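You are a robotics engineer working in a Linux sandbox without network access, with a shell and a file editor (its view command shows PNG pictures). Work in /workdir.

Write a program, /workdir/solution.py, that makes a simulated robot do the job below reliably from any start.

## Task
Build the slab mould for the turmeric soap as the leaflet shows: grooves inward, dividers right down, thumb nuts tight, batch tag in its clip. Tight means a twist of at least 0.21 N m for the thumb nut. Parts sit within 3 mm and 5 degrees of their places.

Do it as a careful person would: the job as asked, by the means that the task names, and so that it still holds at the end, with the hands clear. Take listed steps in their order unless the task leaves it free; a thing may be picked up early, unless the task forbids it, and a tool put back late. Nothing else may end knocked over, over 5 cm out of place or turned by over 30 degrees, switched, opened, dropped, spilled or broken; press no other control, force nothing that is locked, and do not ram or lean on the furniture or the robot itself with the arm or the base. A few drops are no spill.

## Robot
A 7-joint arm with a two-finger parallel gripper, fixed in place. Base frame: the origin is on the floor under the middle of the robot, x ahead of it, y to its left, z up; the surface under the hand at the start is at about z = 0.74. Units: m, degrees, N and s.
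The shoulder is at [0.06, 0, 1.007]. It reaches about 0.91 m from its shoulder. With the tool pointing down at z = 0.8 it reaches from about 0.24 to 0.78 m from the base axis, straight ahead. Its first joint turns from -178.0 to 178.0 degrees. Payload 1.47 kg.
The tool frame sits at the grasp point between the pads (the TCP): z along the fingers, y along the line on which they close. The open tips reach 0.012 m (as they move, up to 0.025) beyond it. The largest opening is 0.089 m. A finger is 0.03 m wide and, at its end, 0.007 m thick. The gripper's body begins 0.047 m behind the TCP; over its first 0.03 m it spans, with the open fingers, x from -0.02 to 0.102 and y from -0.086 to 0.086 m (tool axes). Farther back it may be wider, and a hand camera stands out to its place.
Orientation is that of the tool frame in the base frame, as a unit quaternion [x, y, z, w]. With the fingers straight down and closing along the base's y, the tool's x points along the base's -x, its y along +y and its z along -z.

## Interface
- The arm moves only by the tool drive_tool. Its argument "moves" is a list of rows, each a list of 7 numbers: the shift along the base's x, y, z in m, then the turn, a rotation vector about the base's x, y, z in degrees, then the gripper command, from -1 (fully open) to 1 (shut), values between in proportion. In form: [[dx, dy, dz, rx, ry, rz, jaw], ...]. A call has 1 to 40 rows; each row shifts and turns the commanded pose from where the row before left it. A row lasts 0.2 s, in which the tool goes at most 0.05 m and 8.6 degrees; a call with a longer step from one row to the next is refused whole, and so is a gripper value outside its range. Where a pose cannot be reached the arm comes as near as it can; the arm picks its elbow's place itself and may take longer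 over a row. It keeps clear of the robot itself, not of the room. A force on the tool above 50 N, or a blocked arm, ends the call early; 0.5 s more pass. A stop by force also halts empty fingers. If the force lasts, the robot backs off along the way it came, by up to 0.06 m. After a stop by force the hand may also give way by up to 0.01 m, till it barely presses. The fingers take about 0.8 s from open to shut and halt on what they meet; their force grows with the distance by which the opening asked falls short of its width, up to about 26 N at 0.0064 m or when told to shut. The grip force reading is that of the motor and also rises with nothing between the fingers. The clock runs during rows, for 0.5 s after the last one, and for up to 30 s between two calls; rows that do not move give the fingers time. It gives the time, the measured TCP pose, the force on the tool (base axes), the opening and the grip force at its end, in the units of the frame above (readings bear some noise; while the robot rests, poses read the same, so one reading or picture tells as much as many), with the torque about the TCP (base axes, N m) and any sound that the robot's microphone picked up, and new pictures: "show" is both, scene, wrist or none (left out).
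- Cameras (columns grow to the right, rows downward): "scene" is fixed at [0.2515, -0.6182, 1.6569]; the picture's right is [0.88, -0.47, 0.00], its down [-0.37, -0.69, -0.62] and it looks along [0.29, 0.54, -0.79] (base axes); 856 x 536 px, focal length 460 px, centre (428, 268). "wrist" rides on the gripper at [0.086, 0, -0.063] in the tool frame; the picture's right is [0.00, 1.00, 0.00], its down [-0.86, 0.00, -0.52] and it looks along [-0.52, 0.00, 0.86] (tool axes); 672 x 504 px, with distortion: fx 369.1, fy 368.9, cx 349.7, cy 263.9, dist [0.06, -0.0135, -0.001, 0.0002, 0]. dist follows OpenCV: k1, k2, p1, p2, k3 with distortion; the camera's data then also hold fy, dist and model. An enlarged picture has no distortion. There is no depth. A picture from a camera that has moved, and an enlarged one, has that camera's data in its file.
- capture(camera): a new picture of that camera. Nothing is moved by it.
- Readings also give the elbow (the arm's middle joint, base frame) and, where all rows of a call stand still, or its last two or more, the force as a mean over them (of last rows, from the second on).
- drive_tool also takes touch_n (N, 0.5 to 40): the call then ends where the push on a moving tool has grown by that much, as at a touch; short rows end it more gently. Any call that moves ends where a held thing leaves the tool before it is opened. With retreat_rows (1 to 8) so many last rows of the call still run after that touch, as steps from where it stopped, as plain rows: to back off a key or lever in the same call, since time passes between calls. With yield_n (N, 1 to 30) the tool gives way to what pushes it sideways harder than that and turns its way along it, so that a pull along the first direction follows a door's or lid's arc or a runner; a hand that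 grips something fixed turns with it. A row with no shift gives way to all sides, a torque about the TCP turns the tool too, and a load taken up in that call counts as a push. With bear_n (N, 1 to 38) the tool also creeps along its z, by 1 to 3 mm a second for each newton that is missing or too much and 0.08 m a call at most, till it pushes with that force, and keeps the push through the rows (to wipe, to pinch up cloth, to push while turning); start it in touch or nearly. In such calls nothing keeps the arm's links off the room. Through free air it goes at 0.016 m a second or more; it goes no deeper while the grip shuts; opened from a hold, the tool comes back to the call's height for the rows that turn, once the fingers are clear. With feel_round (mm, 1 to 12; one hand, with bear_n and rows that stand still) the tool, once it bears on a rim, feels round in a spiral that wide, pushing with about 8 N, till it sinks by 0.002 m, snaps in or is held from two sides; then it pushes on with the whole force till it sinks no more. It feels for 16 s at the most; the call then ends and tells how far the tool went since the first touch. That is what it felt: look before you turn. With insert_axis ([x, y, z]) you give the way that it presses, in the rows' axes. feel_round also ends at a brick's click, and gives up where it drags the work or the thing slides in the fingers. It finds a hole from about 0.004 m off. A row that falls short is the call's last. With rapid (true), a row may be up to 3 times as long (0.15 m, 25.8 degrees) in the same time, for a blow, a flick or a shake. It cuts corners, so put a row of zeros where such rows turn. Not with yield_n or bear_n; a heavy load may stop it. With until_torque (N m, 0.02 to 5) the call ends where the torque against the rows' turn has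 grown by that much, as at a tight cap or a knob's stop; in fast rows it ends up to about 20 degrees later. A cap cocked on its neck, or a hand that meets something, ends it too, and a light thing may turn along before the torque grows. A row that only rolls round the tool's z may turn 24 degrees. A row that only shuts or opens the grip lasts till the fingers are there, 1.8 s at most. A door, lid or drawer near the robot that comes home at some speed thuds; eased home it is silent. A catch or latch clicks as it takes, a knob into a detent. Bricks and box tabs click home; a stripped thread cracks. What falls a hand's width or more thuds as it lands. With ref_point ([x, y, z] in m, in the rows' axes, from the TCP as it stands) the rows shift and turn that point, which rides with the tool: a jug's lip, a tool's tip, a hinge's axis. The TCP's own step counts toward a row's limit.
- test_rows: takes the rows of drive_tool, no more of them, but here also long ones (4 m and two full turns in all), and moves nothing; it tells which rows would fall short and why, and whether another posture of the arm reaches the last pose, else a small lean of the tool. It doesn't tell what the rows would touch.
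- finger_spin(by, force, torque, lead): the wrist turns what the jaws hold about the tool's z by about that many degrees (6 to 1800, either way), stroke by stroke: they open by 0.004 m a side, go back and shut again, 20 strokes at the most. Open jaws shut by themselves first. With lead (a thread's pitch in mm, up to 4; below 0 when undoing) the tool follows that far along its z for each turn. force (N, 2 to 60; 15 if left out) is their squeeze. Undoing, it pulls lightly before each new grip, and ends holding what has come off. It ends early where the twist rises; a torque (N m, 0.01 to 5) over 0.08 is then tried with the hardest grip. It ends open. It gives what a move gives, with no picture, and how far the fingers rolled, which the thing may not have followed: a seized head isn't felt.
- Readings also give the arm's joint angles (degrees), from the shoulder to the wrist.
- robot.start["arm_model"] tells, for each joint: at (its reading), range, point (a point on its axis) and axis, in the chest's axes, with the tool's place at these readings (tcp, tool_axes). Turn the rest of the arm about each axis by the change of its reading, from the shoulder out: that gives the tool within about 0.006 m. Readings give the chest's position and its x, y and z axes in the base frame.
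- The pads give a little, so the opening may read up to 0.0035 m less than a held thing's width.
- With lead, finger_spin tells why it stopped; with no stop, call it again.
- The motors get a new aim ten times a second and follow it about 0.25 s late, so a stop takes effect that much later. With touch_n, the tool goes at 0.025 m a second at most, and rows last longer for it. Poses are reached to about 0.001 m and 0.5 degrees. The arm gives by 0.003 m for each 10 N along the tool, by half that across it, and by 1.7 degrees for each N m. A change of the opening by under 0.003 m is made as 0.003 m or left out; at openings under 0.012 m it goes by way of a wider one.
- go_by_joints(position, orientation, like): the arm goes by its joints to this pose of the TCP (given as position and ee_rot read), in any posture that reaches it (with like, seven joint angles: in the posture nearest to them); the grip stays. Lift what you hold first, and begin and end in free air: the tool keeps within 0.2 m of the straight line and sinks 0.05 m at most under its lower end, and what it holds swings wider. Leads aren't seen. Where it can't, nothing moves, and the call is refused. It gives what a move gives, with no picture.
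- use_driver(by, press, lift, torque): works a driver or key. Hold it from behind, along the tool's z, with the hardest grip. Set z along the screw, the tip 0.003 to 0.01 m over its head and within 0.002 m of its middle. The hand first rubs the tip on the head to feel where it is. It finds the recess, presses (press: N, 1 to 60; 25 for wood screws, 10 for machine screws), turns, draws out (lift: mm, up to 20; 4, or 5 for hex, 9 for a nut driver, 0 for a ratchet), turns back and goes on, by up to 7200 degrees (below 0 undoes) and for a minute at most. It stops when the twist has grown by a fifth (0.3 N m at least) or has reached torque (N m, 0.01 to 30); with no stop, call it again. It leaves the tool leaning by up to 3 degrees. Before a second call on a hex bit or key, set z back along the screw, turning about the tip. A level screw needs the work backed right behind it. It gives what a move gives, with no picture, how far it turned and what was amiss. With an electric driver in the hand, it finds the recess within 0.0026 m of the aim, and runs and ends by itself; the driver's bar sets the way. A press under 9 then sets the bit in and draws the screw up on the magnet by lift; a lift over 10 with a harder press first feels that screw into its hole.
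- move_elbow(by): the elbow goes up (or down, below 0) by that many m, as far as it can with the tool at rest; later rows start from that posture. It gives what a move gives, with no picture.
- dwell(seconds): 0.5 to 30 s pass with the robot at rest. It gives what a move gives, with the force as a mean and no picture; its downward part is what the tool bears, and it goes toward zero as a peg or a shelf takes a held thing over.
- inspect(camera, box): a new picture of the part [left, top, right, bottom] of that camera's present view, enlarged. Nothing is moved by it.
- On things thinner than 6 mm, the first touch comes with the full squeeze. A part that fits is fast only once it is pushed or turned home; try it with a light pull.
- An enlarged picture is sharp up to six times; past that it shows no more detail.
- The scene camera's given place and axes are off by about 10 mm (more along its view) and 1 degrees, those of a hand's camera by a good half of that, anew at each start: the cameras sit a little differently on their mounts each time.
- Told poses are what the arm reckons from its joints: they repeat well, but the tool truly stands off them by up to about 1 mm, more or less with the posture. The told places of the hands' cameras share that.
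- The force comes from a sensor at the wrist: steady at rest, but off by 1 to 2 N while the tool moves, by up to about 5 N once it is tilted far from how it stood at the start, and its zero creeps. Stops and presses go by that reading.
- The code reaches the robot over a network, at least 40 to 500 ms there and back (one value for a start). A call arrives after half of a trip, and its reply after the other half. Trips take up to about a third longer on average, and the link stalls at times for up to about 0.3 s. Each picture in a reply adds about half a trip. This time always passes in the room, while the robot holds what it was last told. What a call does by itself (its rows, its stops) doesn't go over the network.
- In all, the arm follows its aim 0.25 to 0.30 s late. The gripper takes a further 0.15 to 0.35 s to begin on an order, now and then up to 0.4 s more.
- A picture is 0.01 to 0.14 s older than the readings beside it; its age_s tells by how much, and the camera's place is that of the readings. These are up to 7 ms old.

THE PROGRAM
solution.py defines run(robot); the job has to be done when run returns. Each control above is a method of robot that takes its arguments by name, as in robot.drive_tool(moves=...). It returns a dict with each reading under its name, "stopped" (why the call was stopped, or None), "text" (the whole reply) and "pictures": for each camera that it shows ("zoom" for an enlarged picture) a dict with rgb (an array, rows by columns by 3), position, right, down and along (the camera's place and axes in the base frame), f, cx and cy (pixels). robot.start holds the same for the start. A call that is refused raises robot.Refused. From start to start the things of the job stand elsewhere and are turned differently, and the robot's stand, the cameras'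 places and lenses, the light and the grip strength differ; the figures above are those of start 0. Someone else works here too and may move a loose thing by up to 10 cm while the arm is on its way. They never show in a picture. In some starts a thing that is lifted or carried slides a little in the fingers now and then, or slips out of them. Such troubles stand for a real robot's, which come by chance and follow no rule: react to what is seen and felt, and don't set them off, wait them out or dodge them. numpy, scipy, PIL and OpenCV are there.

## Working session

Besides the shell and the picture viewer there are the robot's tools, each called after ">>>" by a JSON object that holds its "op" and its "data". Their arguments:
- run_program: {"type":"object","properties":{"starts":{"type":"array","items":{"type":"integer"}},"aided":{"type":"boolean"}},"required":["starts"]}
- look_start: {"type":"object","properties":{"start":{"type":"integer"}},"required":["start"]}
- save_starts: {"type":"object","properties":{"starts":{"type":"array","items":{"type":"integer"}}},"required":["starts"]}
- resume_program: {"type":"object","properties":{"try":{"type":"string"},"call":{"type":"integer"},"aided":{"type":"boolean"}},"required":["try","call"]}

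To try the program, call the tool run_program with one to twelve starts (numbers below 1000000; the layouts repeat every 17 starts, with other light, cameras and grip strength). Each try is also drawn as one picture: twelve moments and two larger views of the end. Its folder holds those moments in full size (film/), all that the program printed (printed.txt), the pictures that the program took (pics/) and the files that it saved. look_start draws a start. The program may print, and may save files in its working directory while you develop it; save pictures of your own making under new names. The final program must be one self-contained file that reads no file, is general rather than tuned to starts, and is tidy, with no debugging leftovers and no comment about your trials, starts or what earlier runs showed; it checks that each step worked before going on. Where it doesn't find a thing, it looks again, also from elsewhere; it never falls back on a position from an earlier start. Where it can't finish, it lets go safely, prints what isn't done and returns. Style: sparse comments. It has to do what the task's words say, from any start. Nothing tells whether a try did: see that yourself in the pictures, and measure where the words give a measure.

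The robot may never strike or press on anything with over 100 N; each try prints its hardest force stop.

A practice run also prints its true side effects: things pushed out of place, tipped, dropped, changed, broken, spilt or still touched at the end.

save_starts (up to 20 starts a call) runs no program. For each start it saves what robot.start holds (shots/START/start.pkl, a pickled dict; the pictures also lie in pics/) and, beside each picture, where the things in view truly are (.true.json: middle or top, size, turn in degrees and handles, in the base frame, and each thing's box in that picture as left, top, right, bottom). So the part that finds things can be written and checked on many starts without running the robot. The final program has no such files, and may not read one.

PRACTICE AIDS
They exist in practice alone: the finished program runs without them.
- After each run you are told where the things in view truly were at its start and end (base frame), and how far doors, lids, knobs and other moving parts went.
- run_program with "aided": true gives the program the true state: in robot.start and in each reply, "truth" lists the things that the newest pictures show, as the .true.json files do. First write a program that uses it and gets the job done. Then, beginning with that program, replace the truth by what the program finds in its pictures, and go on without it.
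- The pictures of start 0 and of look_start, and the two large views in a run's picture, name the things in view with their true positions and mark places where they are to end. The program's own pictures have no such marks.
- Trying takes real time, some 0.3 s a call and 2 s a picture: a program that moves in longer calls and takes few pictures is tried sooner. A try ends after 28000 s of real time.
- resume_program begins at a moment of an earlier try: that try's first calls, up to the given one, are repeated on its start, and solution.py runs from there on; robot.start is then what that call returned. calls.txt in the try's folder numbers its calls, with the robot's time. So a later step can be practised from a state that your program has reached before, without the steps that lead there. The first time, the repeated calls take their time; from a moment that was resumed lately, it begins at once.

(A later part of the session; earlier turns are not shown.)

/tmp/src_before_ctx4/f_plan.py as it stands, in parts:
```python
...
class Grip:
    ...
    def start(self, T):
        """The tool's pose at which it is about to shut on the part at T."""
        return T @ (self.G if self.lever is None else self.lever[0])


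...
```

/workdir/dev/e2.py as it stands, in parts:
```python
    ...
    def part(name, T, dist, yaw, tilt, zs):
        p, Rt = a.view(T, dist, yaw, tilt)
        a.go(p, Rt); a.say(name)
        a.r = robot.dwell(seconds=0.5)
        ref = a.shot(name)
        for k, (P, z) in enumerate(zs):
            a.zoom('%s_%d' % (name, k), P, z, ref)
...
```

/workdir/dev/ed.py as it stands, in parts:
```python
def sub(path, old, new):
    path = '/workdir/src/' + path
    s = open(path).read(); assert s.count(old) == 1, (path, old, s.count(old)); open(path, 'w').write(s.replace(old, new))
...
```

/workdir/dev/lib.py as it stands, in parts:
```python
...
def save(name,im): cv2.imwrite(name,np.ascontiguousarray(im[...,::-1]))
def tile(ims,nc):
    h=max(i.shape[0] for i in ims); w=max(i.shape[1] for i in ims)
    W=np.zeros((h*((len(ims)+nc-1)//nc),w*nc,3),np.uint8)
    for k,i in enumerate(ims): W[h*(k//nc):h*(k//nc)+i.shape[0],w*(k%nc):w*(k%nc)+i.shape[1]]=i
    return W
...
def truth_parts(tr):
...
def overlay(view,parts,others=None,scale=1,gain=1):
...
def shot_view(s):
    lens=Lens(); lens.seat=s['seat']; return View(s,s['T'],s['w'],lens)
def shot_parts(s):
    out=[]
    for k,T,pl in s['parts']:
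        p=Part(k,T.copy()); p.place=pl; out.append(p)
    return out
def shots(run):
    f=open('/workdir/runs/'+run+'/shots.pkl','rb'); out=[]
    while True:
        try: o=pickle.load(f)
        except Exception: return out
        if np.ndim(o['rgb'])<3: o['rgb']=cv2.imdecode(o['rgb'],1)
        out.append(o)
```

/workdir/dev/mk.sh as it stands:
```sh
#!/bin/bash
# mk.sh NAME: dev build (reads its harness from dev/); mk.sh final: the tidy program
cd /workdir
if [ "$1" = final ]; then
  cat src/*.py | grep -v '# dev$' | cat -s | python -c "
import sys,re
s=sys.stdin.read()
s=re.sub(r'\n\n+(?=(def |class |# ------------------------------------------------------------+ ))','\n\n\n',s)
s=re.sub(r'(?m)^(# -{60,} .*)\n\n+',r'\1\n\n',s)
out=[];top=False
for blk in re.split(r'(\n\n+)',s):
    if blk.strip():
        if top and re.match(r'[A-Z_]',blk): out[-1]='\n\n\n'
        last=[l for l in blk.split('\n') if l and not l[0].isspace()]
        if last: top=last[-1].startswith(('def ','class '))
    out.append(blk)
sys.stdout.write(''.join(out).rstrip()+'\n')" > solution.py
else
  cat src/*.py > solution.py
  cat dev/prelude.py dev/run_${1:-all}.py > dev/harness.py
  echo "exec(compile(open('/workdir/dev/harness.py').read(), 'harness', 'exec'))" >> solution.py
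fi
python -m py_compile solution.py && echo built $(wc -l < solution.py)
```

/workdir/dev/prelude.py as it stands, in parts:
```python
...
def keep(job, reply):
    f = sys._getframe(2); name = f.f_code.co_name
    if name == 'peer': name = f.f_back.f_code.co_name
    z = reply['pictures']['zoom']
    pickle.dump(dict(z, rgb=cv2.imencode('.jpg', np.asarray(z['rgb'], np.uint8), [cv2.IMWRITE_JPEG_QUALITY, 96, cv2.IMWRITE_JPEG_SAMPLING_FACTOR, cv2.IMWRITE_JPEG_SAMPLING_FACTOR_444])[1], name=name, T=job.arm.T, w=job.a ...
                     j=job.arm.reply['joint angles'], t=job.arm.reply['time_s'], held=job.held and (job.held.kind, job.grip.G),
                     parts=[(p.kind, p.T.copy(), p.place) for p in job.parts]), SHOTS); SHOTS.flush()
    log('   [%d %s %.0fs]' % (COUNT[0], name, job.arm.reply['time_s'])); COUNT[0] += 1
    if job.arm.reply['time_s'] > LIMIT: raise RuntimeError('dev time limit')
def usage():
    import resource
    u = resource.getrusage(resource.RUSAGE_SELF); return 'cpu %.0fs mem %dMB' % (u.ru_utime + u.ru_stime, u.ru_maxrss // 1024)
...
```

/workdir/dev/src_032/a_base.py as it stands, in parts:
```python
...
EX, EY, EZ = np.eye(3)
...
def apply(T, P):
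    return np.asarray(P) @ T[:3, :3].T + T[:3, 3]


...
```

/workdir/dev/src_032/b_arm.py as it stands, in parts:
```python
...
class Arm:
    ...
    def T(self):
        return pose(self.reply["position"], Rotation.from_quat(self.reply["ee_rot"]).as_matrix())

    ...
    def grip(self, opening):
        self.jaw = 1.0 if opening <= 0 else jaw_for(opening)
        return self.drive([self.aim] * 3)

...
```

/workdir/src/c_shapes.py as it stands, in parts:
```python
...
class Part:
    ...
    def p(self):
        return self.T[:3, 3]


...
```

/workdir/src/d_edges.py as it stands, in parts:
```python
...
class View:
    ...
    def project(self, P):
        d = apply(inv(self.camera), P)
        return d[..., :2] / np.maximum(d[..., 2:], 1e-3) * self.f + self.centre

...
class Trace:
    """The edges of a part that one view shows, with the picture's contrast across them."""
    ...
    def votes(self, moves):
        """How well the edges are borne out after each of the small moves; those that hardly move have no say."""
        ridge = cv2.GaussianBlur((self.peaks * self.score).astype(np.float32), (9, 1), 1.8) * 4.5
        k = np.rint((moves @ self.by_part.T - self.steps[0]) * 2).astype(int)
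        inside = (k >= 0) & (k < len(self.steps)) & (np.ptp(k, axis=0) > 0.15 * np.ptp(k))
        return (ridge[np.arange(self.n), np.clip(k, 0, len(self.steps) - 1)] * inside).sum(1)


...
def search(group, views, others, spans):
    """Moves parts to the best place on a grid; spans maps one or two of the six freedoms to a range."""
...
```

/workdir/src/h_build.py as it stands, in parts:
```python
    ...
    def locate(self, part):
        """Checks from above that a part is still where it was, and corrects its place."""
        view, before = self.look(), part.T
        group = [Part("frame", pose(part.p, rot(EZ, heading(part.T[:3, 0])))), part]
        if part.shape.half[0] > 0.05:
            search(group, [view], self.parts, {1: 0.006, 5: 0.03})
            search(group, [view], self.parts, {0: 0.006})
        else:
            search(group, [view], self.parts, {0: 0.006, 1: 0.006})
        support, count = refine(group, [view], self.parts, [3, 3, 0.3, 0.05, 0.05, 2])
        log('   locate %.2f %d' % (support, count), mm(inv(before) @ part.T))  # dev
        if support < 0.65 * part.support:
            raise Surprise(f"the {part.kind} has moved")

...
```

```bash
cd /workdir/dev && cat > t25.py <<'EOF'
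"""votes of the lengthwise search, with crops of the part's ends"""
from lib import *
ims=[]
for a in sys.argv[1:]:
    run,i=a.split(':'); s=shots(run)[int(i)]; v=shot_view(s); ps=shot_parts(s)
    if s['held']: part=Part(s['held'][0],s['T']@inv(s['held'][1]))
    else: part=min([p for p in ps if p.place is None and p.kind not in('base','clip')],key=lambda p:norm(np.cross(p.p-s['T'][:3,3],s['T'][:3,2])))
    t=min([p for p in truth_parts(s['truth']) if p.kind==part.kind],key=lambda p:norm(p.p-part.p))
    print(a,'truth in part',(inv(part.T)@t.T)[:3,3]*1e3)
    tr=Trace(part,v,ps,30); moves=np.zeros((25,6)); moves[:,0]=np.linspace(-.006,.006,25)
    print(np.round(tr.votes(moves),1)); k=np.abs(tr.by_part[:,0])>0.15*np.abs(tr.by_part[:,0]).max()
    print(np.c_[tr.local[k,0]*1e3,tr.by_part[k,0]/1e3][:14].T)
    im=overlay(v,[part],ps,scale=6)
    for e in (-1,1):
        u,w=(v.project(apply(part.T,part.shape.half*[e,0,1]))*6).astype(int); u=np.clip(u,150,im.shape[1]-150); w=np.clip(w,150,im.shape[0]-150)
        ims.append(im[w-150:w+150,u-150:u+150])
save('/tmp/m.png',tile(ims,4))
EOF
python t25.py 033_start175:60 033_start175:74 033_start173:55 033_start173:85
```

```text
033_start175:60 truth in part [-0.34 -1.44 -1.66]
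[0.1 0.1 0.1 0.2 0.2 0.2 0.2 0.1 0.1 0.1 0.1 0.  0.9 3.6 1.  1.2 2.4 3.7 3.  0.8 0.3 0.1 0.1 0.1 0.1]
[[-82.3  -82.3  -82.3  -82.3   82.3   82.3   82.3   82.3 ]
 [ -1.33  -0.44   0.44   1.33  -1.33  -0.44   0.44   1.33]
 [ 25.    25.    25.    25.    25.    25.    25.    25.  ]
 [ -1.48  -1.48  -1.48  -1.48   2.96   2.96   2.96   2.96]]
033_start175:74 truth in part [ 0.27 -1.32 -2.03]
[0.2 0.3 0.2 0.2 0.2 0.1 0.1 0.1 0.2 0.1 0.1 0.2 0.2 0.5 3.4 0.7 1.3 2.2 3.2 3.9 2.1 1.1 0.4 0.1 0.1]
[[-82.3  -82.3  -82.3  -82.3   82.3   82.3   82.3   82.3 ]
 [ -1.33  -0.44   0.44   1.33  -1.33  -0.44   0.44   1.33]
 [ 25.    25.    25.    25.    25.    25.    25.    25.  ]
 [ -1.26  -1.26  -1.26  -1.26   3.64   3.64   3.64   3.64]]
033_start173:55 truth in part [-0.26 -0.32  0.29]
[7.1 7.1 7.1 7.1 7.1 7.1 7.1 7.1 7.1 7.1 7.1 7.1 6.6 6.6 6.6 6.6 6.6 6.6 6.6 6.6 6.6 6.6 6.6 6.6 6.6]
[[ 24.3   24.3   24.3   24.3   24.3   24.3   24.3 ]
 [ -2.    -2.    -2.    -2.    -2.    -2.    -2.  ]
 [-20.29 -17.21 -14.13 -11.05  -7.97  -4.89  -1.81]
 [ -0.02  -0.02  -0.02  -0.02  -0.03  -0.03  -0.03]]
033_start173:85 truth in part [ 0.53 -0.02  0.24]
[5.8 5.8 5.8 5.8 5.8 5.8 5.8 5.8 5.8 5.8 5.8 5.8 5.6 5.6 5.6 5.6 5.6 5.6 5.6 5.6 5.6 5.6 5.6 5.6 5.6]
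[[ 24.3   24.3   24.3   24.3   24.3   24.3   24.3 ]
 [ -2.    -2.    -2.    -2.    -2.    -2.    -2.  ]
 [-20.29 -17.21 -14.13 -11.05  -7.97  -4.89  -1.81]
 [ -0.03  -0.03  -0.03  -0.03  -0.03  -0.03  -0.03]]
```

View /tmp/m.png

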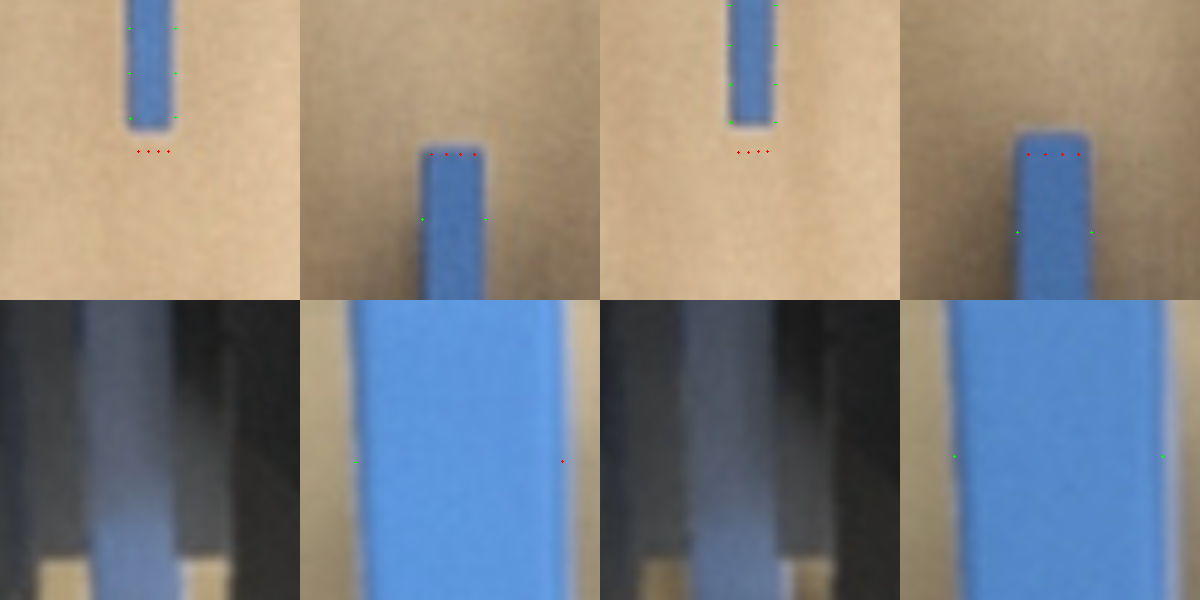

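```bash
cd /workdir && cp -r src dev/src_033 && cat dev/ed.py && python - <<'EOF'
import sys; sys.path.insert(0,'dev')
from ed import *
sub('d_edges.py',"(np.ptp(k, axis=0) > 0.15 * np.ptp(k))","(np.ptp(k, axis=0) > max(4, 0.15 * np.ptp(k)))")
sub('h_build.py',"search(group, [view], self.parts, {0: 0.006})","search(group, [view], self.parts, {0: 0.006, 2: 0.003})")
EOF
cd dev && time python t22.py 033_start17{0,1,2,3,4,5,6,7,8,9}
```

```text
def sub(path, old, new):
    path = '/workdir/src/' + path
    s = open(path).read(); assert s.count(old) == 1, (path, old, s.count(old)); open(path, 'w').write(s.replace(old, new))
def span(path, start, end, new):
    path = '/workdir/src/' + path
    s = open(path).read(); i = s.index(start); j = s.index(end, i) if end else len(s); open(path, 'w').write(s[:i] + new + s[j:])
batch tag      hover   0 n= 16 x med 0.3 p90 1.0 z p90 1.3 max 1.5 bad 0 []
batch tag      hover   6 n= 32 x med 0.4 p90 6.1 z p90 2.9 max 13.9 bad 7 [('start172', 147, np.float64(4.7)), ('start172', 147, np.float64(-3.7))]
batch tag      locate  0 n= 11 x med 0.3 p90 0.7 z p90 0.8 max 1.2 bad 0 []
batch tag      locate  3 n= 22 x med 0.3 p90 0.7 z p90 0.8 max 1.2 bad 0 []
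batch tag      pick    0 n= 10 x med 0.5 p90 1.0 z p90 0.8 max 1.2 bad 0 []
batch tag      pick    2 n= 20 x med 0.5 p90 1.0 z p90 0.8 max 1.2 bad 0 []
clamp bar      hover   0 n= 20 x med 0.3 p90 0.9 z p90 1.0 max 1.3 bad 0 []
clamp bar      hover   6 n= 40 x med 7.2 p90 8.3 z p90 1.0 max 2.4 bad 37 [('start170', 80, np.float64(4.3)), ('start170', 86, np.float64(6.1))]
clamp bar      locate  0 n= 18 x med 0.1 p90 0.6 z p90 1.0 max 1.4 bad 0 []
clamp bar      locate  3 n= 36 x med 0.9 p90 2.0 z p90 2.2 max 3.8 bad 2 [('start172', 97, np.float64(2.3)), ('start173', 127, np.float64(4.2))]
clamp bar      pick    0 n= 20 x med 0.4 p90 1.0 z p90 0.6 max 1.0 bad 0 []
clamp bar      pick    2 n= 40 x med 0.4 p90 1.4 z p90 0.7 max 1.0 bad 1 [('start179', 89, np.float64(-2.3))]
cross divider  hover   0 n= 40 x med 0.2 p90 0.8 z p90 2.0 max 4.5 bad 0 []
cross divider  hover   6 n= 80 x med 1.0 p90 6.4 z p90 2.3 max 4.9 bad 30 [('start170', 56, np.float64(-5.5)), ('start170', 62, np.float64(-6.1))]
cross divider  locate  0 n= 41 x med 0.2 p90 0.7 z p90 0.9 max 1.0 bad 0 []
cross divider  locate  3 n= 82 x med 0.3 p90 0.7 z p90 0.9 max 1.1 bad 0 []
cross divider  pick    0 n= 41 x med 0.3 p90 0.8 z p90 1.1 max 1.8 bad 0 []
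cross divider  pick    2 n= 82 x med 0.4 p90 1.4 z p90 1.1 max 1.8 bad 2 [('start173', 85, np.float64(3.2)), ('start173', 93, np.float64(-2.3))]
long divider   hover   0 n= 18 x med 0.3 p90 1.0 z p90 0.8 max 1.1 bad 1 [('start175', 50, np.float64(-3.1))]
long divider   hover   6 n= 36 x med 0.3 p90 1.7 z p90 1.5 max 4.8 bad 0 []
long divider   locate  0 n= 20 x med 0.4 p90 0.9 z p90 1.0 max 1.2 bad 0 []
long divider   locate  3 n= 40 x med 0.4 p90 0.9 z p90 0.8 max 1.1 bad 0 []
long divider   pick    0 n= 20 x med 0.3 p90 1.0 z p90 0.6 max 1.1 bad 0 []
long divider   pick    2 n= 40 x med 0.3 p90 1.0 z p90 0.6 max 1.1 bad 0 []
long wall      hover   0 n= 22 x med 0.2 p90 0.7 z p90 0.9 max 1.4 bad 0 []
long wall      hover   6 n= 44 x med 0.2 p90 0.8 z p90 0.9 max 1.5 bad 0 []
long wall      locate  0 n= 18 x med 0.3 p90 1.0 z p90 0.8 max 1.2 bad 0 []
long wall      locate  3 n= 36 x med 0.3 p90 1.1 z p90 0.9 max 1.2 bad 0 []
long wall      pick    0 n= 16 x med 0.3 p90 1.0 z p90 0.8 max 1.1 bad 0 []
long wall      pick    2 n= 32 x med 0.3 p90 1.1 z p90 0.9 max 1.1 bad 0 []
short wall     hover   0 n= 18 x med 0.3 p90 0.7 z p90 1.0 max 1.6 bad 0 []
short wall     hover   6 n= 36 x med 0.3 p90 3.3 z p90 1.1 max 1.7 bad 4 [('start172', 32, np.float64(-5.1)), ('start172', 38, np.float64(5.2))]
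short wall     locate  0 n= 20 x med 0.4 p90 0.7 z p90 1.1 max 1.3 bad 0 []
short wall     locate  3 n= 40 x med 0.4 p90 0.7 z p90 1.1 max 1.3 bad 0 []
short wall     pick    0 n= 20 x med 0.3 p90 0.6 z p90 1.0 max 1.5 bad 0 []
short wall     pick    2 n= 40 x med 0.3 p90 0.6 z p90 1.0 max 1.5 bad 1 [('start174', 42, np.float64(-5.7))]
real	2m48.107s
user	2m59.202s
sys	0m0.717s
```

```bash
cd /workdir/dev && cat > t26.py <<'EOF'
"""held part: believed (before the fit) vs true, for a range of shots"""
from lib import *
for a in sys.argv[1:]:
    run,i,j=a.split(':'); S=shots(run)
    for n in range(int(i),int(j)+1):
        s=S[n]
        if not s['held']: continue
        part=Part(s['held'][0],s['T']@inv(s['held'][1]))
        tp=[p for p in truth_parts(s['truth'] or []) if p.kind==part.kind]
        if not tp: continue
        t=min(tp,key=lambda p:norm(p.p-part.p))
        print(run[4:],n,s['name'],'true-believed',(inv(part.T)@t.T)[:3,3]*1e3,'believed tilt %.1f'%(np.arcsin(part.T[2,0])*57.3),'true tilt',t.tilt,'| true in tool',(inv(s['T'])@t.T)[:3,3]*1e3)
EOF
python t26.py 033_start179:72:80 033_start172:64:79 033_start175:60:72; python -c "
from lib import *
print(shots('033_start179')[75]['truth'][:3])"
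```

```text
start179 73 pick true-believed [-0.32 -0.74  1.11] believed tilt 0.1 true tilt 0 | true in tool [-1.01  0.74 13.5 ]
start179 74 hover true-believed [ 0.11 -0.46  0.26] believed tilt -0.3 true tilt 0 | true in tool [-0.93  0.5  14.3 ]
start179 75 hover true-believed [-1.22 -0.25 -0.53] believed tilt -0.1 true tilt 8 | true in tool [-2.18  0.09 13.13]
start179 76 hover true-believed [ 2.36 -1.08 -2.77] believed tilt -0.1 true tilt 4 | true in tool [-2.31  0.81 13.18]
start179 77 hover true-believed [ 1.51  0.13 -2.04] believed tilt 0.2 true tilt 12 | true in tool [-3.15 -0.19 12.49]
start179 78 hover true-believed [ 0.99 -0.81  1.75] believed tilt 0.5 true tilt 1 | true in tool [-2.84  0.72 11.93]
start179 79 height_left true-believed [ 0.48 -0.68  1.14] believed tilt -0.4 true tilt 0 | true in tool [-2.99  0.7  12.45]
start172 65 pick true-believed [-0.09  0.6   0.46] believed tilt 0.0 true tilt 0 | true in tool [ 0.62 -0.6  13.6 ]
start172 66 hover true-believed [  4.58   0.43 -17.97] believed tilt 0.1 true tilt 0 | true in tool [ 5.26 -0.41 32.22]
start172 67 hover true-believed [ 5.09  0.   -3.54] believed tilt 0.2 true tilt 3 | true in tool [ 4.79 -0.29 32.68]
start172 68 hover true-believed [ 7.12 -0.64 -0.91] believed tilt -0.2 true tilt 9 | true in tool [ 6.87  0.32 30.13]
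start172 69 hover true-believed [ 3.37 -0.43 -4.91] believed tilt -0.0 true tilt 6 | true in tool [ 6.56  0.14 29.86]
start172 70 hover true-believed [ 4.21 -0.38 -4.17] believed tilt -0.3 true tilt 11 | true in tool [ 7.23 -0.09 29.11]
start172 71 hover true-believed [ 3.4  -0.36 -6.99] believed tilt -0.1 true tilt 6 | true in tool [ 6.74 -0.18 28.76]
start172 72 hover true-believed [ 3.95 -1.09 -6.92] believed tilt -0.3 true tilt 12 | true in tool [ 7.63  0.31 28.64]
start172 73 hover true-believed [ 0.35 -0.1  -0.95] believed tilt -0.1 true tilt 1 | true in tool [ 7.64 -0.32 27.89]
start172 74 height_left true-believed [ 0.82 -0.87 -1.32] believed tilt -0.2 true tilt 1 | true in tool [ 7.78  0.62 28.16]
start172 75 height_left true-believed [ 0.4  -0.59 -1.3 ] believed tilt -0.5 true tilt 0 | true in tool [ 7.51  0.5  28.24]
start172 76 height_left true-believed [ 0.19  0.29 -1.39] believed tilt -0.3 true tilt 0 | true in tool [ 7.31 -0.45 28.31]
start172 77 height_left true-believed [ 0.02  0.07 -1.37] believed tilt -0.3 true tilt 0 | true in tool [ 7.3  -0.25 28.31]
start172 78 height_left true-believed [ 0.37  0.33 -1.85] believed tilt -0.3 true tilt 0 | true in tool [ 7.22 -0.54 28.61]
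start175 61 pick true-believed [-2.66 -1.66 -1.64] believed tilt 0.0 true tilt 0 | true in tool [-3.67  1.66 16.71]
start175 62 hover true-believed [ 0.17 -0.44 -5.48] believed tilt -0.2 true tilt 3 | true in tool [-3.68  0.53 20.67]
start175 63 hover true-believed [ 2.09 -0.88 -2.93] believed tilt -0.1 true tilt 5 | true in tool [-3.01  0.83 20.39]
start175 64 hover true-believed [ 1.36 -0.87 -3.34] believed tilt -0.2 true tilt 8 | true in tool [-4.1   1.   20.49]
start175 65 height_left true-believed [ 3.96 -1.16 -3.04] believed tilt -0.1 true tilt 8 | true in tool [-3.26  1.36 20.24]
start175 66 interlock true-believed [ 4.01 -1.34 -2.88] believed tilt -0.2 true tilt 9 | true in tool [-3.15  1.34 20.06]
start175 67 interlock true-believed [ 2.78 -0.6  -4.91] believed tilt -0.1 true tilt 8 | true in tool [-3.61  0.67 20.  ]
start175 68 interlock true-believed [ 2.43 -1.7  -5.06] believed tilt 0.2 true tilt 8 | true in tool [-3.78  1.4  20.08]
start175 69 hover true-believed [ 0.93 -1.49 -1.17] believed tilt -0.1 true tilt 12 | true in tool [-4.02  1.6  18.94]
start175 70 hover true-believed [ 0.06 -1.19 -1.81] believed tilt -0.1 true tilt 0 | true in tool [-3.55  1.32 19.4 ]
start175 71 height_left true-believed [ 0.29 -1.11 -0.46] believed tilt -0.2 true tilt 0 | true in tool [-3.53  1.18 18.89]
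[{'name': 'mould base', 'centre': [0.572, -0.05, 0.786], 'size': [0.32, 0.24, 0.093], 'yaw': -88.0, 'tilt': 0, 'foot_top_z': [0.74, 0.833]}, {'name': 'short mould wall', 'centre': [0.57, 0.064, 0.785], 'size': [0.165, 0.012, 0.05], 'yaw': -178.0, 'tilt': 0, 'foot_top_z': [0.76, 0.81]}, {'name': 'long divider', 'centre': [0.601, -0.049, 0.785], 'size': [0.223, 0.004, 0.05], 'yaw': -88.0, 'tilt': 0, 'foot_top_z': [0.76, 0.81]}]
```

```bash
cd /workdir && python - <<'EOF'
p='dev/prelude.py'; s=open(p).read()
s=s.replace("""    z = reply['pictures']['zoom']
""","""    z = reply['pictures']['zoom']
    side = None
    if job.held and name in ('hover', 'height_left', 'interlock'):
        c = job.robot.start['pictures']['scene']; p = (job.arm.T @ inv(job.grip.G))[:3, 3] - 0.02 * EZ
        d = np.array([c['right'], c['down'], c['along']]) @ (p - c['position']); u, v = d[:2] / d[2] * c['f'] + [c['cx'], c['cy']]
        r = job.robot.inspect(camera='scene', box=[int(u - 80), int(v - 55), int(u + 80), int(v + 55)]); side = r['pictures']['zoom']
        side = dict(side, rgb=cv2.imencode('.jpg', np.asarray(side['rgb'], np.uint8), [cv2.IMWRITE_JPEG_QUALITY, 96, cv2.IMWRITE_JPEG_SAMPLING_FACTOR, cv2.IMWRITE_JPEG_SAMPLING_FACTOR_444])[1])
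""").replace("name=name, T=job.arm.T,","name=name, side=side, T=job.arm.T,")
open(p,'w').write(s)
EOF
dev/mk.sh all
```

```text
built 1973
```

>>> {"op": "run_program", "data": {"starts": [180,181,182,183,184,185,186,187,189,194], "aided": true}}

```text
start 180: the program ran to its end; ended at 1795 s after 692 calls; force stops 0; side effects: none; picture: runs/034_start180/film.png
truly, at the start (base frame, m): mould base middle [0.46, 0.109, 0.786], turned -93.0 degrees; short mould wall middle [0.558, -0.289, 0.773], turned 9.0 degrees; long divider middle [0.485, 0.444, 0.773], turned 0.0 degrees; clamp bar middle [0.485, 0.362, 0.754], turned -90.0 degrees; long mould wall middle [0.507, 0.631, 0.769], turned 155.0 degrees; long mould wall middle [0.485, 0.488, 0.773], turned 180.0 degrees; long divider middle [0.485, 0.406, 0.773], turned 0.0 degrees; clamp bar middle [0.485, 0.314, 0.754], turned -90.0 degrees; short mould wall middle [0.565, -0.334, 0.773], turned 9.0 degrees; cross divider middle [0.533, -0.124, 0.773], turned 9.0 degrees; cross divider middle [0.539, -0.164, 0.773], turned 9.0 degrees; cross divider middle [0.545, -0.205, 0.773], turned 9.0 degrees; batch tag middle [0.402, -0.359, 0.789], turned 9.0 degrees; cross divider middle [0.551, -0.245, 0.773], turned 9.0 degrees; thumb nut middle [0.399, -0.144, 0.756], turned -81.0 degrees; thumb nut middle [0.352, -0.172, 0.756], turned -88.0 degrees
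truly, at the end (base frame, m): mould base middle [0.46, 0.109, 0.786], turned -93.0 degrees; short mould wall middle [0.454, -0.004, 0.785], turned -3.0 degrees; long divider middle [0.488, 0.108, 0.785], turned 87.0 degrees; clamp bar middle [0.454, -0.024, 0.816], turned -93.0 degrees; long mould wall middle [0.549, 0.105, 0.785], turned 87.0 degrees; long mould wall middle [0.372, 0.114, 0.785], turned -93.0 degrees; long divider middle [0.434, 0.111, 0.785], turned 87.0 degrees; clamp bar middle [0.467, 0.243, 0.816], turned -92.0 degrees; short mould wall middle [0.467, 0.223, 0.785], turned 177.0 degrees; cross divider middle [0.462, 0.132, 0.785], turned -3.0 degrees; cross divider middle [0.464, 0.176, 0.785], turned -3.0 degrees; cross divider middle [0.459, 0.088, 0.785], turned -3.0 degrees; batch tag middle [0.35, 0.114, 0.801], turned 87.0 degrees; cross divider middle [0.457, 0.044, 0.785], turned -3.0 degrees; thumb nut middle [0.379, 0.248, 0.83], turned -76.0 degrees; thumb nut middle [0.541, -0.029, 0.83], turned -68.0 degrees

start 181: the program ran to its end; ended at 2263 s after 904 calls; force stops 0; side effects: none; picture: runs/034_start181/film.png
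truly, at the start (base frame, m): mould base middle [0.583, 0.11, 0.786], turned -88.0 degrees; short mould wall middle [0.661, -0.284, 0.773], turned -1.0 degrees; long divider middle [0.592, 0.459, 0.773], turned 0.0 degrees; clamp bar middle [0.593, 0.377, 0.754], turned -90.0 degrees; long mould wall middle [0.616, 0.617, 0.749], turned 1.0 degrees; long mould wall middle [0.592, 0.503, 0.773], turned -180.0 degrees; long divider middle [0.592, 0.421, 0.773], turned 0.0 degrees; clamp bar middle [0.593, 0.329, 0.754], turned -90.0 degrees; short mould wall middle [0.66, -0.33, 0.773], turned -1.0 degrees; cross divider middle [0.665, -0.117, 0.773], turned -1.0 degrees; cross divider middle [0.664, -0.158, 0.773], turned -1.0 degrees; cross divider middle [0.663, -0.199, 0.773], turned -1.0 degrees; batch tag middle [0.495, -0.326, 0.789], turned -1.0 degrees; cross divider middle [0.662, -0.24, 0.773], turned -1.0 degrees; thumb nut middle [0.53, -0.114, 0.756], turned -91.0 degrees; thumb nut middle [0.416, -0.132, 0.748], turned -158.0 degrees
truly, at the end (base frame, m): mould base middle [0.581, 0.109, 0.786], turned -89.0 degrees; short mould wall middle [0.585, -0.004, 0.785], turned 1.0 degrees; long divider middle [0.608, 0.111, 0.785], turned 91.0 degrees; clamp bar middle [0.585, -0.024, 0.816], turned -89.0 degrees; long mould wall middle [0.492, 0.108, 0.785], turned -89.0 degrees; long mould wall middle [0.669, 0.112, 0.785], turned 91.0 degrees; long divider middle [0.554, 0.11, 0.785], turned 91.0 degrees; clamp bar middle [0.578, 0.244, 0.816], turned -89.0 degrees; short mould wall middle [0.579, 0.224, 0.785], turned -179.0 degrees; cross divider middle [0.582, 0.088, 0.785], turned 1.0 degrees; cross divider middle [0.581, 0.133, 0.785],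 turned 1.0 degrees; cross divider middle [0.579, 0.177, 0.785], turned 1.0 degrees; batch tag middle [0.471, 0.107, 0.801], turned 92.0 degrees; cross divider middle [0.583, 0.044, 0.785], turned 1.0 degrees; thumb nut middle [0.49, 0.241, 0.83], turned -60.0 degrees; thumb nut middle [0.672, -0.023, 0.83], turned -154.0 degrees

start 182: the program ran to its end; ended at 1096 s after 598 calls; force stops 0; side effects: none; picture: runs/034_start182/film.png
truly, at the start (base frame, m): mould base middle [0.547, 0.059, 0.786], turned -87.0 degrees; short mould wall middle [0.602, -0.357, 0.773], turned -1.0 degrees; long divider middle [0.535, 0.394, 0.773], turned 0.0 degrees; clamp bar middle [0.535, 0.312, 0.754], turned -90.0 degrees; long mould wall middle [0.544, 0.578, 0.77], turned 146.0 degrees; long mould wall middle [0.535, 0.438, 0.773], turned -180.0 degrees; long divider middle [0.535, 0.356, 0.773], turned 0.0 degrees; clamp bar middle [0.535, 0.264, 0.754], turned -90.0 degrees; short mould wall middle [0.601, -0.403, 0.773], turned -1.0 degrees; cross divider middle [0.605, -0.19, 0.773], turned -1.0 degrees; cross divider middle [0.604, -0.231, 0.773], turned -1.0 degrees; cross divider middle [0.603, -0.272, 0.773], turned -1.0 degrees; batch tag middle [0.436, -0.4, 0.789], turned -1.0 degrees; cross divider middle [0.603, -0.313, 0.773], turned -1.0 degrees; thumb nut middle [0.442, -0.17, 0.756], turned -127.0 degrees; thumb nut middle [0.424, -0.239, 0.756], turned -91.0 degrees
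truly, at the end (base frame, m): mould base middle [0.547, 0.059, 0.786], turned -87.0 degrees; short mould wall middle [0.555, -0.058, 0.785], turned 5.0 degrees; long divider middle [0.632, 0.112, 0.771], turned 0.0 degrees; clamp bar middle [0.535, 0.304, 0.754], turned -90.0 degrees; long mould wall middle [0.356, 0.075, 0.749], turned -105.0 degrees; long mould wall middle [0.752, 0.036, 0.765], turned 89.0 degrees; long divider middle [0.492, 0.048, 0.785], turned 109.0 degrees; clamp bar middle [0.535, 0.264, 0.754], turned -90.0 degrees; short mould wall middle [0.503, 0.1, 0.8], turned -161.0 degrees; cross divider middle [0.605, -0.19, 0.773], turned -1.0 degrees; cross divider middle [0.604, -0.231, 0.773], turned -1.0 degrees; cross divider middle [0.603, -0.272, 0.773], turned -1.0 degrees; batch tag middle [0.436, -0.4, 0.789], turned -1.0 degrees; cross divider middle [0.603, -0.313, 0.773], turned -1.0 degrees; thumb nut middle [0.441, -0.17, 0.756], turned -127.0 degrees; thumb nut middle [0.424, -0.239, 0.756], turned -91.0 degrees

start 183: the program ran to its end; ended at 880 s after 508 calls; force stops 0; side effects: none; picture: runs/034_start183/film.png
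truly, at the start (base frame, m): mould base middle [0.492, 0.157, 0.786], turned -87.0 degrees; short mould wall middle [0.561, -0.238, 0.773], turned 3.0 degrees; long divider middle [0.494, 0.515, 0.773], turned 4.0 degrees; clamp bar middle [0.501, 0.434, 0.754], turned -86.0 degrees; long mould wall middle [0.487, 0.609, 0.773], turned -176.0 degrees; long mould wall middle [0.491, 0.559, 0.773], turned -176.0 degrees; long divider middle [0.497, 0.478, 0.773], turned 4.0 degrees; clamp bar middle [0.504, 0.386, 0.754], turned -86.0 degrees; short mould wall middle [0.563, -0.284, 0.773], turned 3.0 degrees; cross divider middle [0.552, -0.071, 0.773], turned 3.0 degrees; cross divider middle [0.554, -0.112, 0.773], turned 3.0 degrees; cross divider middle [0.556, -0.153, 0.773], turned 3.0 degrees; batch tag middle [0.398, -0.292, 0.789], turned 3.0 degrees; cross divider middle [0.558, -0.194, 0.773], turned 3.0 degrees; thumb nut middle [0.435, -0.074, 0.756], turned -75.0 degrees; thumb nut middle [0.397, -0.125, 0.756], turned 122.0 degrees
truly, at the end (base frame, m): mould base middle [0.493, 0.157, 0.786], turned -87.0 degrees; short mould wall middle [0.499, 0.043, 0.785], turned 3.0 degrees; long divider middle [0.52, 0.159, 0.785], turned 93.0 degrees; clamp bar middle [0.5, 0.024, 0.816], turned -87.0 degrees; long mould wall middle [0.581, 0.162, 0.785], turned 93.0 degrees; long mould wall middle [0.404, 0.153, 0.785], turned -87.0 degrees; long divider middle [0.466, 0.156, 0.785], turned 93.0 degrees; clamp bar middle [0.485, 0.292, 0.816], turned -87.0 degrees; short mould wall middle [0.487, 0.271, 0.785], turned -177.0 degrees; cross divider middle [0.497, 0.092, 0.785], turned 3.0 degrees; cross divider middle [0.494, 0.135, 0.785], turned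 3.0 degrees; cross divider middle [0.492, 0.18, 0.785], turned 3.0 degrees; batch tag middle [0.398, -0.292, 0.789], turned 3.0 degrees; cross divider middle [0.489, 0.223, 0.785], turned 3.0 degrees; thumb nut middle [0.435, -0.074, 0.756], turned -75.0 degrees; thumb nut middle [0.397, -0.125, 0.756], turned 122.0 degrees

start 184: the program ran to its end; ended at 1879 s after 616 calls; force stops 0; side effects: none; picture: runs/034_start184/film.png
truly, at the start (base frame, m): mould base middle [0.582, 0.154, 0.786], turned -89.0 degrees; short mould wall middle [0.656, -0.232, 0.773], turned 3.0 degrees; long divider middle [0.592, 0.52, 0.773], turned 0.0 degrees; clamp bar middle [0.592, 0.438, 0.754], turned -90.0 degrees; long mould wall middle [0.592, 0.614, 0.773], turned 180.0 degrees; long mould wall middle [0.592, 0.564, 0.773], turned 180.0 degrees; long divider middle [0.592, 0.482, 0.773], turned 0.0 degrees; clamp bar middle [0.592, 0.39, 0.754], turned -90.0 degrees; short mould wall middle [0.659, -0.278, 0.773], turned 3.0 degrees; cross divider middle [0.648, -0.065, 0.773], turned 3.0 degrees; cross divider middle [0.65, -0.106, 0.773], turned 3.0 degrees; cross divider middle [0.652, -0.147, 0.773], turned 3.0 degrees; batch tag middle [0.494, -0.286, 0.789], turned 3.0 degrees; cross divider middle [0.654, -0.188, 0.773], turned 3.0 degrees; thumb nut middle [0.464, -0.056, 0.756], turned -91.0 degrees; thumb nut middle [0.411, -0.1, 0.748], turned 44.0 degrees
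truly, at the end (base frame, m): mould base middle [0.581, 0.154, 0.786], turned -90.0 degrees; short mould wall middle [0.583, 0.041, 0.785], turned 0.0 degrees; long divider middle [0.609, 0.155, 0.785], turned 90.0 degrees; clamp bar middle [0.581, 0.021, 0.816], turned -90.0 degrees; long mould wall middle [0.493, 0.154, 0.785], turned -90.0 degrees; long mould wall middle [0.669, 0.156, 0.785], turned 90.0 degrees; long divider middle [0.555, 0.155, 0.785], turned 90.0 degrees; clamp bar middle [0.579, 0.289, 0.816], turned -89.0 degrees; short mould wall middle [0.581, 0.269, 0.785], turned -180.0 degrees; cross divider middle [0.582, 0.089, 0.785], turned 0.0 degrees; cross divider middle [0.582, 0.132, 0.785], turned 0.0 degrees; cross divider middle [0.581, 0.177, 0.785], turned 0.0 degrees; batch tag middle [0.471, 0.153, 0.801], turned 91.0 degrees; cross divider middle [0.582, 0.221, 0.785], turned 1.0 degrees; thumb nut middle [0.492, 0.288, 0.83], turned -61.0 degrees; thumb nut middle [0.67, 0.021, 0.83], turned 32.0 degrees

start 185: the program ran to its end; ended at 2312 s after 975 calls; force stops 0; side effects: none; picture: runs/034_start185/film.png
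truly, at the start (base frame, m): mould base middle [0.523, 0.161, 0.786], turned -93.0 degrees; short mould wall middle [0.599, -0.239, 0.773], turned -2.0 degrees; long divider middle [0.542, 0.519, 0.773], turned 0.0 degrees; clamp bar middle [0.542, 0.437, 0.754], turned -90.0 degrees; long mould wall middle [0.542, 0.613, 0.773], turned 180.0 degrees; long mould wall middle [0.542, 0.563, 0.773], turned 180.0 degrees; long divider middle [0.542, 0.481, 0.773], turned 0.0 degrees; clamp bar middle [0.542, 0.389, 0.754], turned -90.0 degrees; short mould wall middle [0.598, -0.285, 0.773], turned -2.0 degrees; cross divider middle [0.605, -0.072, 0.773], turned -2.0 degrees; cross divider middle [0.604, -0.113, 0.773], turned -2.0 degrees; cross divider middle [0.602, -0.154, 0.773], turned -2.0 degrees; batch tag middle [0.433, -0.279, 0.789], turned -2.0 degrees; cross divider middle [0.601, -0.195, 0.773], turned -2.0 degrees; thumb nut middle [0.471, -0.067, 0.756], turned -92.0 degrees; thumb nut middle [0.365, -0.086, 0.748], turned -14.0 degrees
truly, at the end (base frame, m): mould base middle [0.522, 0.161, 0.786], turned -93.0 degrees; short mould wall middle [0.517, 0.047, 0.785], turned -4.0 degrees; long divider middle [0.55, 0.16, 0.785], turned 87.0 degrees; clamp bar middle [0.514, 0.027, 0.816], turned -93.0 degrees; long mould wall middle [0.434, 0.167, 0.785], turned -93.0 degrees; long mould wall middle [0.611, 0.156, 0.785], turned 87.0 degrees; long divider middle [0.496, 0.163, 0.785], turned 87.0 degrees; clamp bar middle [0.531, 0.295, 0.816], turned -93.0 degrees; short mould wall middle [0.53, 0.276, 0.785], turned 177.0 degrees; cross divider middle [0.52, 0.096, 0.785], turned -3.0 degrees; cross divider middle [0.522, 0.14, 0.785],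 turned -3.0 degrees; cross divider middle [0.525, 0.184, 0.785], turned -3.0 degrees; batch tag middle [0.413, 0.168, 0.801], turned 86.0 degrees; cross divider middle [0.527, 0.227, 0.785], turned -3.0 degrees; thumb nut middle [0.443, 0.3, 0.83], turned -66.0 degrees; thumb nut middle [0.426, 0.032, 0.83], turned -72.0 degrees

start 186: the program ran to its end; ended at 1924 s after 758 calls; force stops 0; side effects: none; picture: runs/034_start186/film.png
truly, at the start (base frame, m): mould base middle [0.541, 0.048, 0.786], turned -88.0 degrees; short mould wall middle [0.606, -0.331, 0.773], turned 1.0 degrees; long divider middle [0.536, 0.403, 0.773], turned -5.0 degrees; clamp bar middle [0.528, 0.322, 0.754], turned -95.0 degrees; long mould wall middle [0.56, 0.558, 0.749], turned 175.0 degrees; long mould wall middle [0.54, 0.447, 0.773], turned 175.0 degrees; long divider middle [0.532, 0.365, 0.773], turned -5.0 degrees; clamp bar middle [0.524, 0.274, 0.754], turned -95.0 degrees; short mould wall middle [0.606, -0.377, 0.773], turned 1.0 degrees; cross divider middle [0.604, -0.164, 0.773], turned 1.0 degrees; cross divider middle [0.604, -0.205, 0.773], turned 1.0 degrees; cross divider middle [0.605, -0.246, 0.773], turned 1.0 degrees; batch tag middle [0.441, -0.378, 0.789], turned 1.0 degrees; cross divider middle [0.605, -0.287, 0.773], turned 1.0 degrees; thumb nut middle [0.469, -0.165, 0.756], turned -89.0 degrees; thumb nut middle [0.369, -0.189, 0.748], turned -54.0 degrees
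truly, at the end (base frame, m): mould base middle [0.537, 0.048, 0.786], turned -87.0 degrees; short mould wall middle [0.543, -0.065, 0.785], turned 3.0 degrees; long divider middle [0.564, 0.05, 0.785], turned 93.0 degrees; clamp bar middle [0.544, -0.085, 0.816], turned -87.0 degrees; long mould wall middle [0.448, 0.044, 0.785], turned -87.0 degrees; long mould wall middle [0.625, 0.054, 0.785], turned 93.0 degrees; long divider middle [0.511, 0.047, 0.785], turned 93.0 degrees; clamp bar middle [0.53, 0.183, 0.816], turned -87.0 degrees; short mould wall middle [0.531, 0.163, 0.785], turned -177.0 degrees; cross divider middle [0.534, 0.115, 0.785], turned 3.0 degrees; cross divider middle [0.537, 0.071, 0.785], turned 3.0 degrees; cross divider middle [0.538, 0.027, 0.785], turned 3.0 degrees; batch tag middle [0.427, 0.043, 0.801], turned 93.0 degrees; cross divider middle [0.541, -0.018, 0.785], turned 3.0 degrees; thumb nut middle [0.442, 0.178, 0.83], turned -18.0 degrees; thumb nut middle [0.618, 0.187, 0.83], turned -22.0 degrees

start 187: the program ran to its end; ended at 1755 s after 640 calls; force stops 0; side effects: none; picture: runs/034_start187/film.png
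truly, at the start (base frame, m): mould base middle [0.553, 0.003, 0.786], turned -89.0 degrees; short mould wall middle [0.647, -0.406, 0.773], turned -6.0 degrees; long divider middle [0.585, 0.344, 0.773], turned 0.0 degrees; clamp bar middle [0.585, 0.262, 0.754], turned -90.0 degrees; long mould wall middle [0.591, 0.536, 0.765], turned -17.0 degrees; long mould wall middle [0.585, 0.388, 0.773], turned 180.0 degrees; long divider middle [0.585, 0.306, 0.773], turned 0.0 degrees; clamp bar middle [0.585, 0.214, 0.754], turned -90.0 degrees; short mould wall middle [0.642, -0.452, 0.773], turned -6.0 degrees; cross divider middle [0.663, -0.24, 0.773], turned -6.0 degrees; cross divider middle [0.659, -0.281, 0.773], turned -6.0 degrees; cross divider middle [0.655, -0.322, 0.773], turned -6.0 degrees; batch tag middle [0.478, -0.436, 0.789], turned -6.0 degrees; cross divider middle [0.651, -0.362, 0.773], turned -6.0 degrees; thumb nut middle [0.528, -0.214, 0.756], turned -118.0 degrees; thumb nut middle [0.444, -0.253, 0.756], turned -143.0 degrees
truly, at the end (base frame, m): mould base middle [0.553, 0.003, 0.786], turned -89.0 degrees; short mould wall middle [0.552, 0.118, 0.785], turned -179.0 degrees; long divider middle [0.581, 0.004, 0.785], turned -89.0 degrees; clamp bar middle [0.556, -0.13, 0.816], turned -89.0 degrees; long mould wall middle [0.642, 0.006, 0.785], turned 91.0 degrees; long mould wall middle [0.465, 0.001, 0.785], turned -89.0 degrees; long divider middle [0.527, 0.003, 0.785], turned -89.0 degrees; clamp bar middle [0.55, 0.138, 0.816], turned -89.0 degrees; short mould wall middle [0.557, -0.11, 0.785], turned 1.0 degrees; cross divider middle [0.553, 0.07, 0.785], turned 1.0 degrees; cross divider middle [0.554, 0.026, 0.785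], turned 1.0 degrees; cross divider middle [0.555, -0.019, 0.785], turned 2.0 degrees; batch tag middle [0.444, 0.001, 0.801], turned -89.0 degrees; cross divider middle [0.555, -0.063, 0.785], turned 1.0 degrees; thumb nut middle [0.638, 0.139, 0.83], turned -119.0 degrees; thumb nut middle [0.462, 0.136, 0.83], turned -110.0 degrees

start 189: the program ran to its end; ended at 2001 s after 791 calls; force stops 0; side effects: none; picture: runs/034_start189/film.png
truly, at the start (base frame, m): mould base middle [0.554, -0.002, 0.786], turned -87.0 degrees; short mould wall middle [0.606, -0.394, 0.773], turned 2.0 degrees; long divider middle [0.527, 0.357, 0.773], turned 1.0 degrees; clamp bar middle [0.529, 0.275, 0.754], turned -89.0 degrees; long mould wall middle [0.546, 0.522, 0.77], turned -21.0 degrees; long mould wall middle [0.39, 0.22, 0.773], turned -90.0 degrees; long divider middle [0.528, 0.319, 0.773], turned 1.0 degrees; clamp bar middle [0.53, 0.227, 0.754], turned -89.0 degrees; short mould wall middle [0.608, -0.44, 0.773], turned 2.0 degrees; cross divider middle [0.601, -0.227, 0.773], turned 2.0 degrees; cross divider middle [0.602, -0.268, 0.773], turned 2.0 degrees; cross divider middle [0.604, -0.309, 0.773], turned 2.0 degrees; batch tag middle [0.443, -0.446, 0.789], turned 2.0 degrees; cross divider middle [0.605, -0.35, 0.773], turned 2.0 degrees; thumb nut middle [0.466, -0.232, 0.756], turned -88.0 degrees; thumb nut middle [0.371, -0.262, 0.751], turned 113.0 degrees
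truly, at the end (base frame, m): mould base middle [0.553, -0.002, 0.786], turned -88.0 degrees; short mould wall middle [0.558, -0.117, 0.785], turned 2.0 degrees; long divider middle [0.58, -0.002, 0.785], turned -87.0 degrees; clamp bar middle [0.559, -0.137, 0.816], turned -88.0 degrees; long mould wall middle [0.465, -0.007, 0.785], turned -88.0 degrees; long mould wall middle [0.642, 0.0, 0.785], turned 92.0 degrees; long divider middle [0.526, -0.004, 0.785], turned -87.0 degrees; clamp bar middle [0.548, 0.131, 0.816], turned -88.0 degrees; short mould wall middle [0.548, 0.111, 0.785], turned -178.0 degrees; cross divider middle [0.55, 0.063, 0.785], turned 2.0 degrees; cross divider middle [0.552, 0.019, 0.785], turned 2.0 degrees; cross divider middle [0.554, -0.025, 0.785], turned 2.0 degrees; batch tag middle [0.444, -0.008, 0.801], turned -88.0 degrees; cross divider middle [0.556, -0.069, 0.785], turned 2.0 degrees; thumb nut middle [0.636, 0.135, 0.83], turned -65.0 degrees; thumb nut middle [0.471, -0.14, 0.83], turned 62.0 degrees

start 194: the program ran to its end; ended at 1838 s after 633 calls; force stops 0; side effects: none; picture: runs/034_start194/film.png
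truly, at the start (base frame, m): mould base middle [0.403, 0.351, 0.786], turned -47.0 degrees; short mould wall middle [0.724, 0.103, 0.773], turned 42.0 degrees; long divider middle [0.17, 0.586, 0.773], turned 45.0 degrees; clamp bar middle [0.228, 0.528, 0.754], turned -45.0 degrees; long mould wall middle [0.077, 0.763, 0.765], turned -123.0 degrees; long mould wall middle [0.139, 0.617, 0.773], turned -135.0 degrees; long divider middle [0.197, 0.559, 0.773], turned 45.0 degrees; clamp bar middle [0.262, 0.494, 0.754], turned -45.0 degrees; short mould wall middle [0.755, 0.068, 0.773], turned 42.0 degrees; cross divider middle [0.613, 0.227, 0.773], turned 42.0 degrees; cross divider middle [0.64, 0.197, 0.773], turned 42.0 degrees; cross divider middle [0.668, 0.166, 0.773], turned 42.0 degrees; batch tag middle [0.631, -0.041, 0.789], turned 42.0 degrees; cross divider middle [0.695, 0.135, 0.773], turned 42.0 degrees; thumb nut middle [0.512, 0.138, 0.756], turned -48.0 degrees; thumb nut middle [0.534, 0.089, 0.756], turned 115.0 degrees
truly, at the end (base frame, m): mould base middle [0.403, 0.35, 0.786], turned -47.0 degrees; short mould wall middle [0.482, 0.268, 0.785], turned 43.0 degrees; long divider middle [0.423, 0.369, 0.785], turned 133.0 degrees; clamp bar middle [0.494, 0.252, 0.816], turned -47.0 degrees; long mould wall middle [0.468, 0.411, 0.785], turned 133.0 degrees; long mould wall middle [0.339, 0.289, 0.785], turned -47.0 degrees; long divider middle [0.384, 0.332, 0.785], turned 133.0 degrees; clamp bar middle [0.312, 0.448, 0.816], turned -47.0 degrees; short mould wall middle [0.326, 0.434, 0.785], turned -136.0 degrees; cross divider middle [0.359, 0.399, 0.785], turned 44.0 degrees; cross divider middle [0.389, 0.367, 0.785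], turned 43.0 degrees; cross divider middle [0.419, 0.334, 0.785], turned 43.0 degrees; batch tag middle [0.323, 0.275, 0.801], turned 133.0 degrees; cross divider middle [0.449, 0.302, 0.785], turned 43.0 degrees; thumb nut middle [0.375, 0.508, 0.83], turned -38.0 degrees; thumb nut middle [0.559, 0.313, 0.83], turned 116.0 degrees
```

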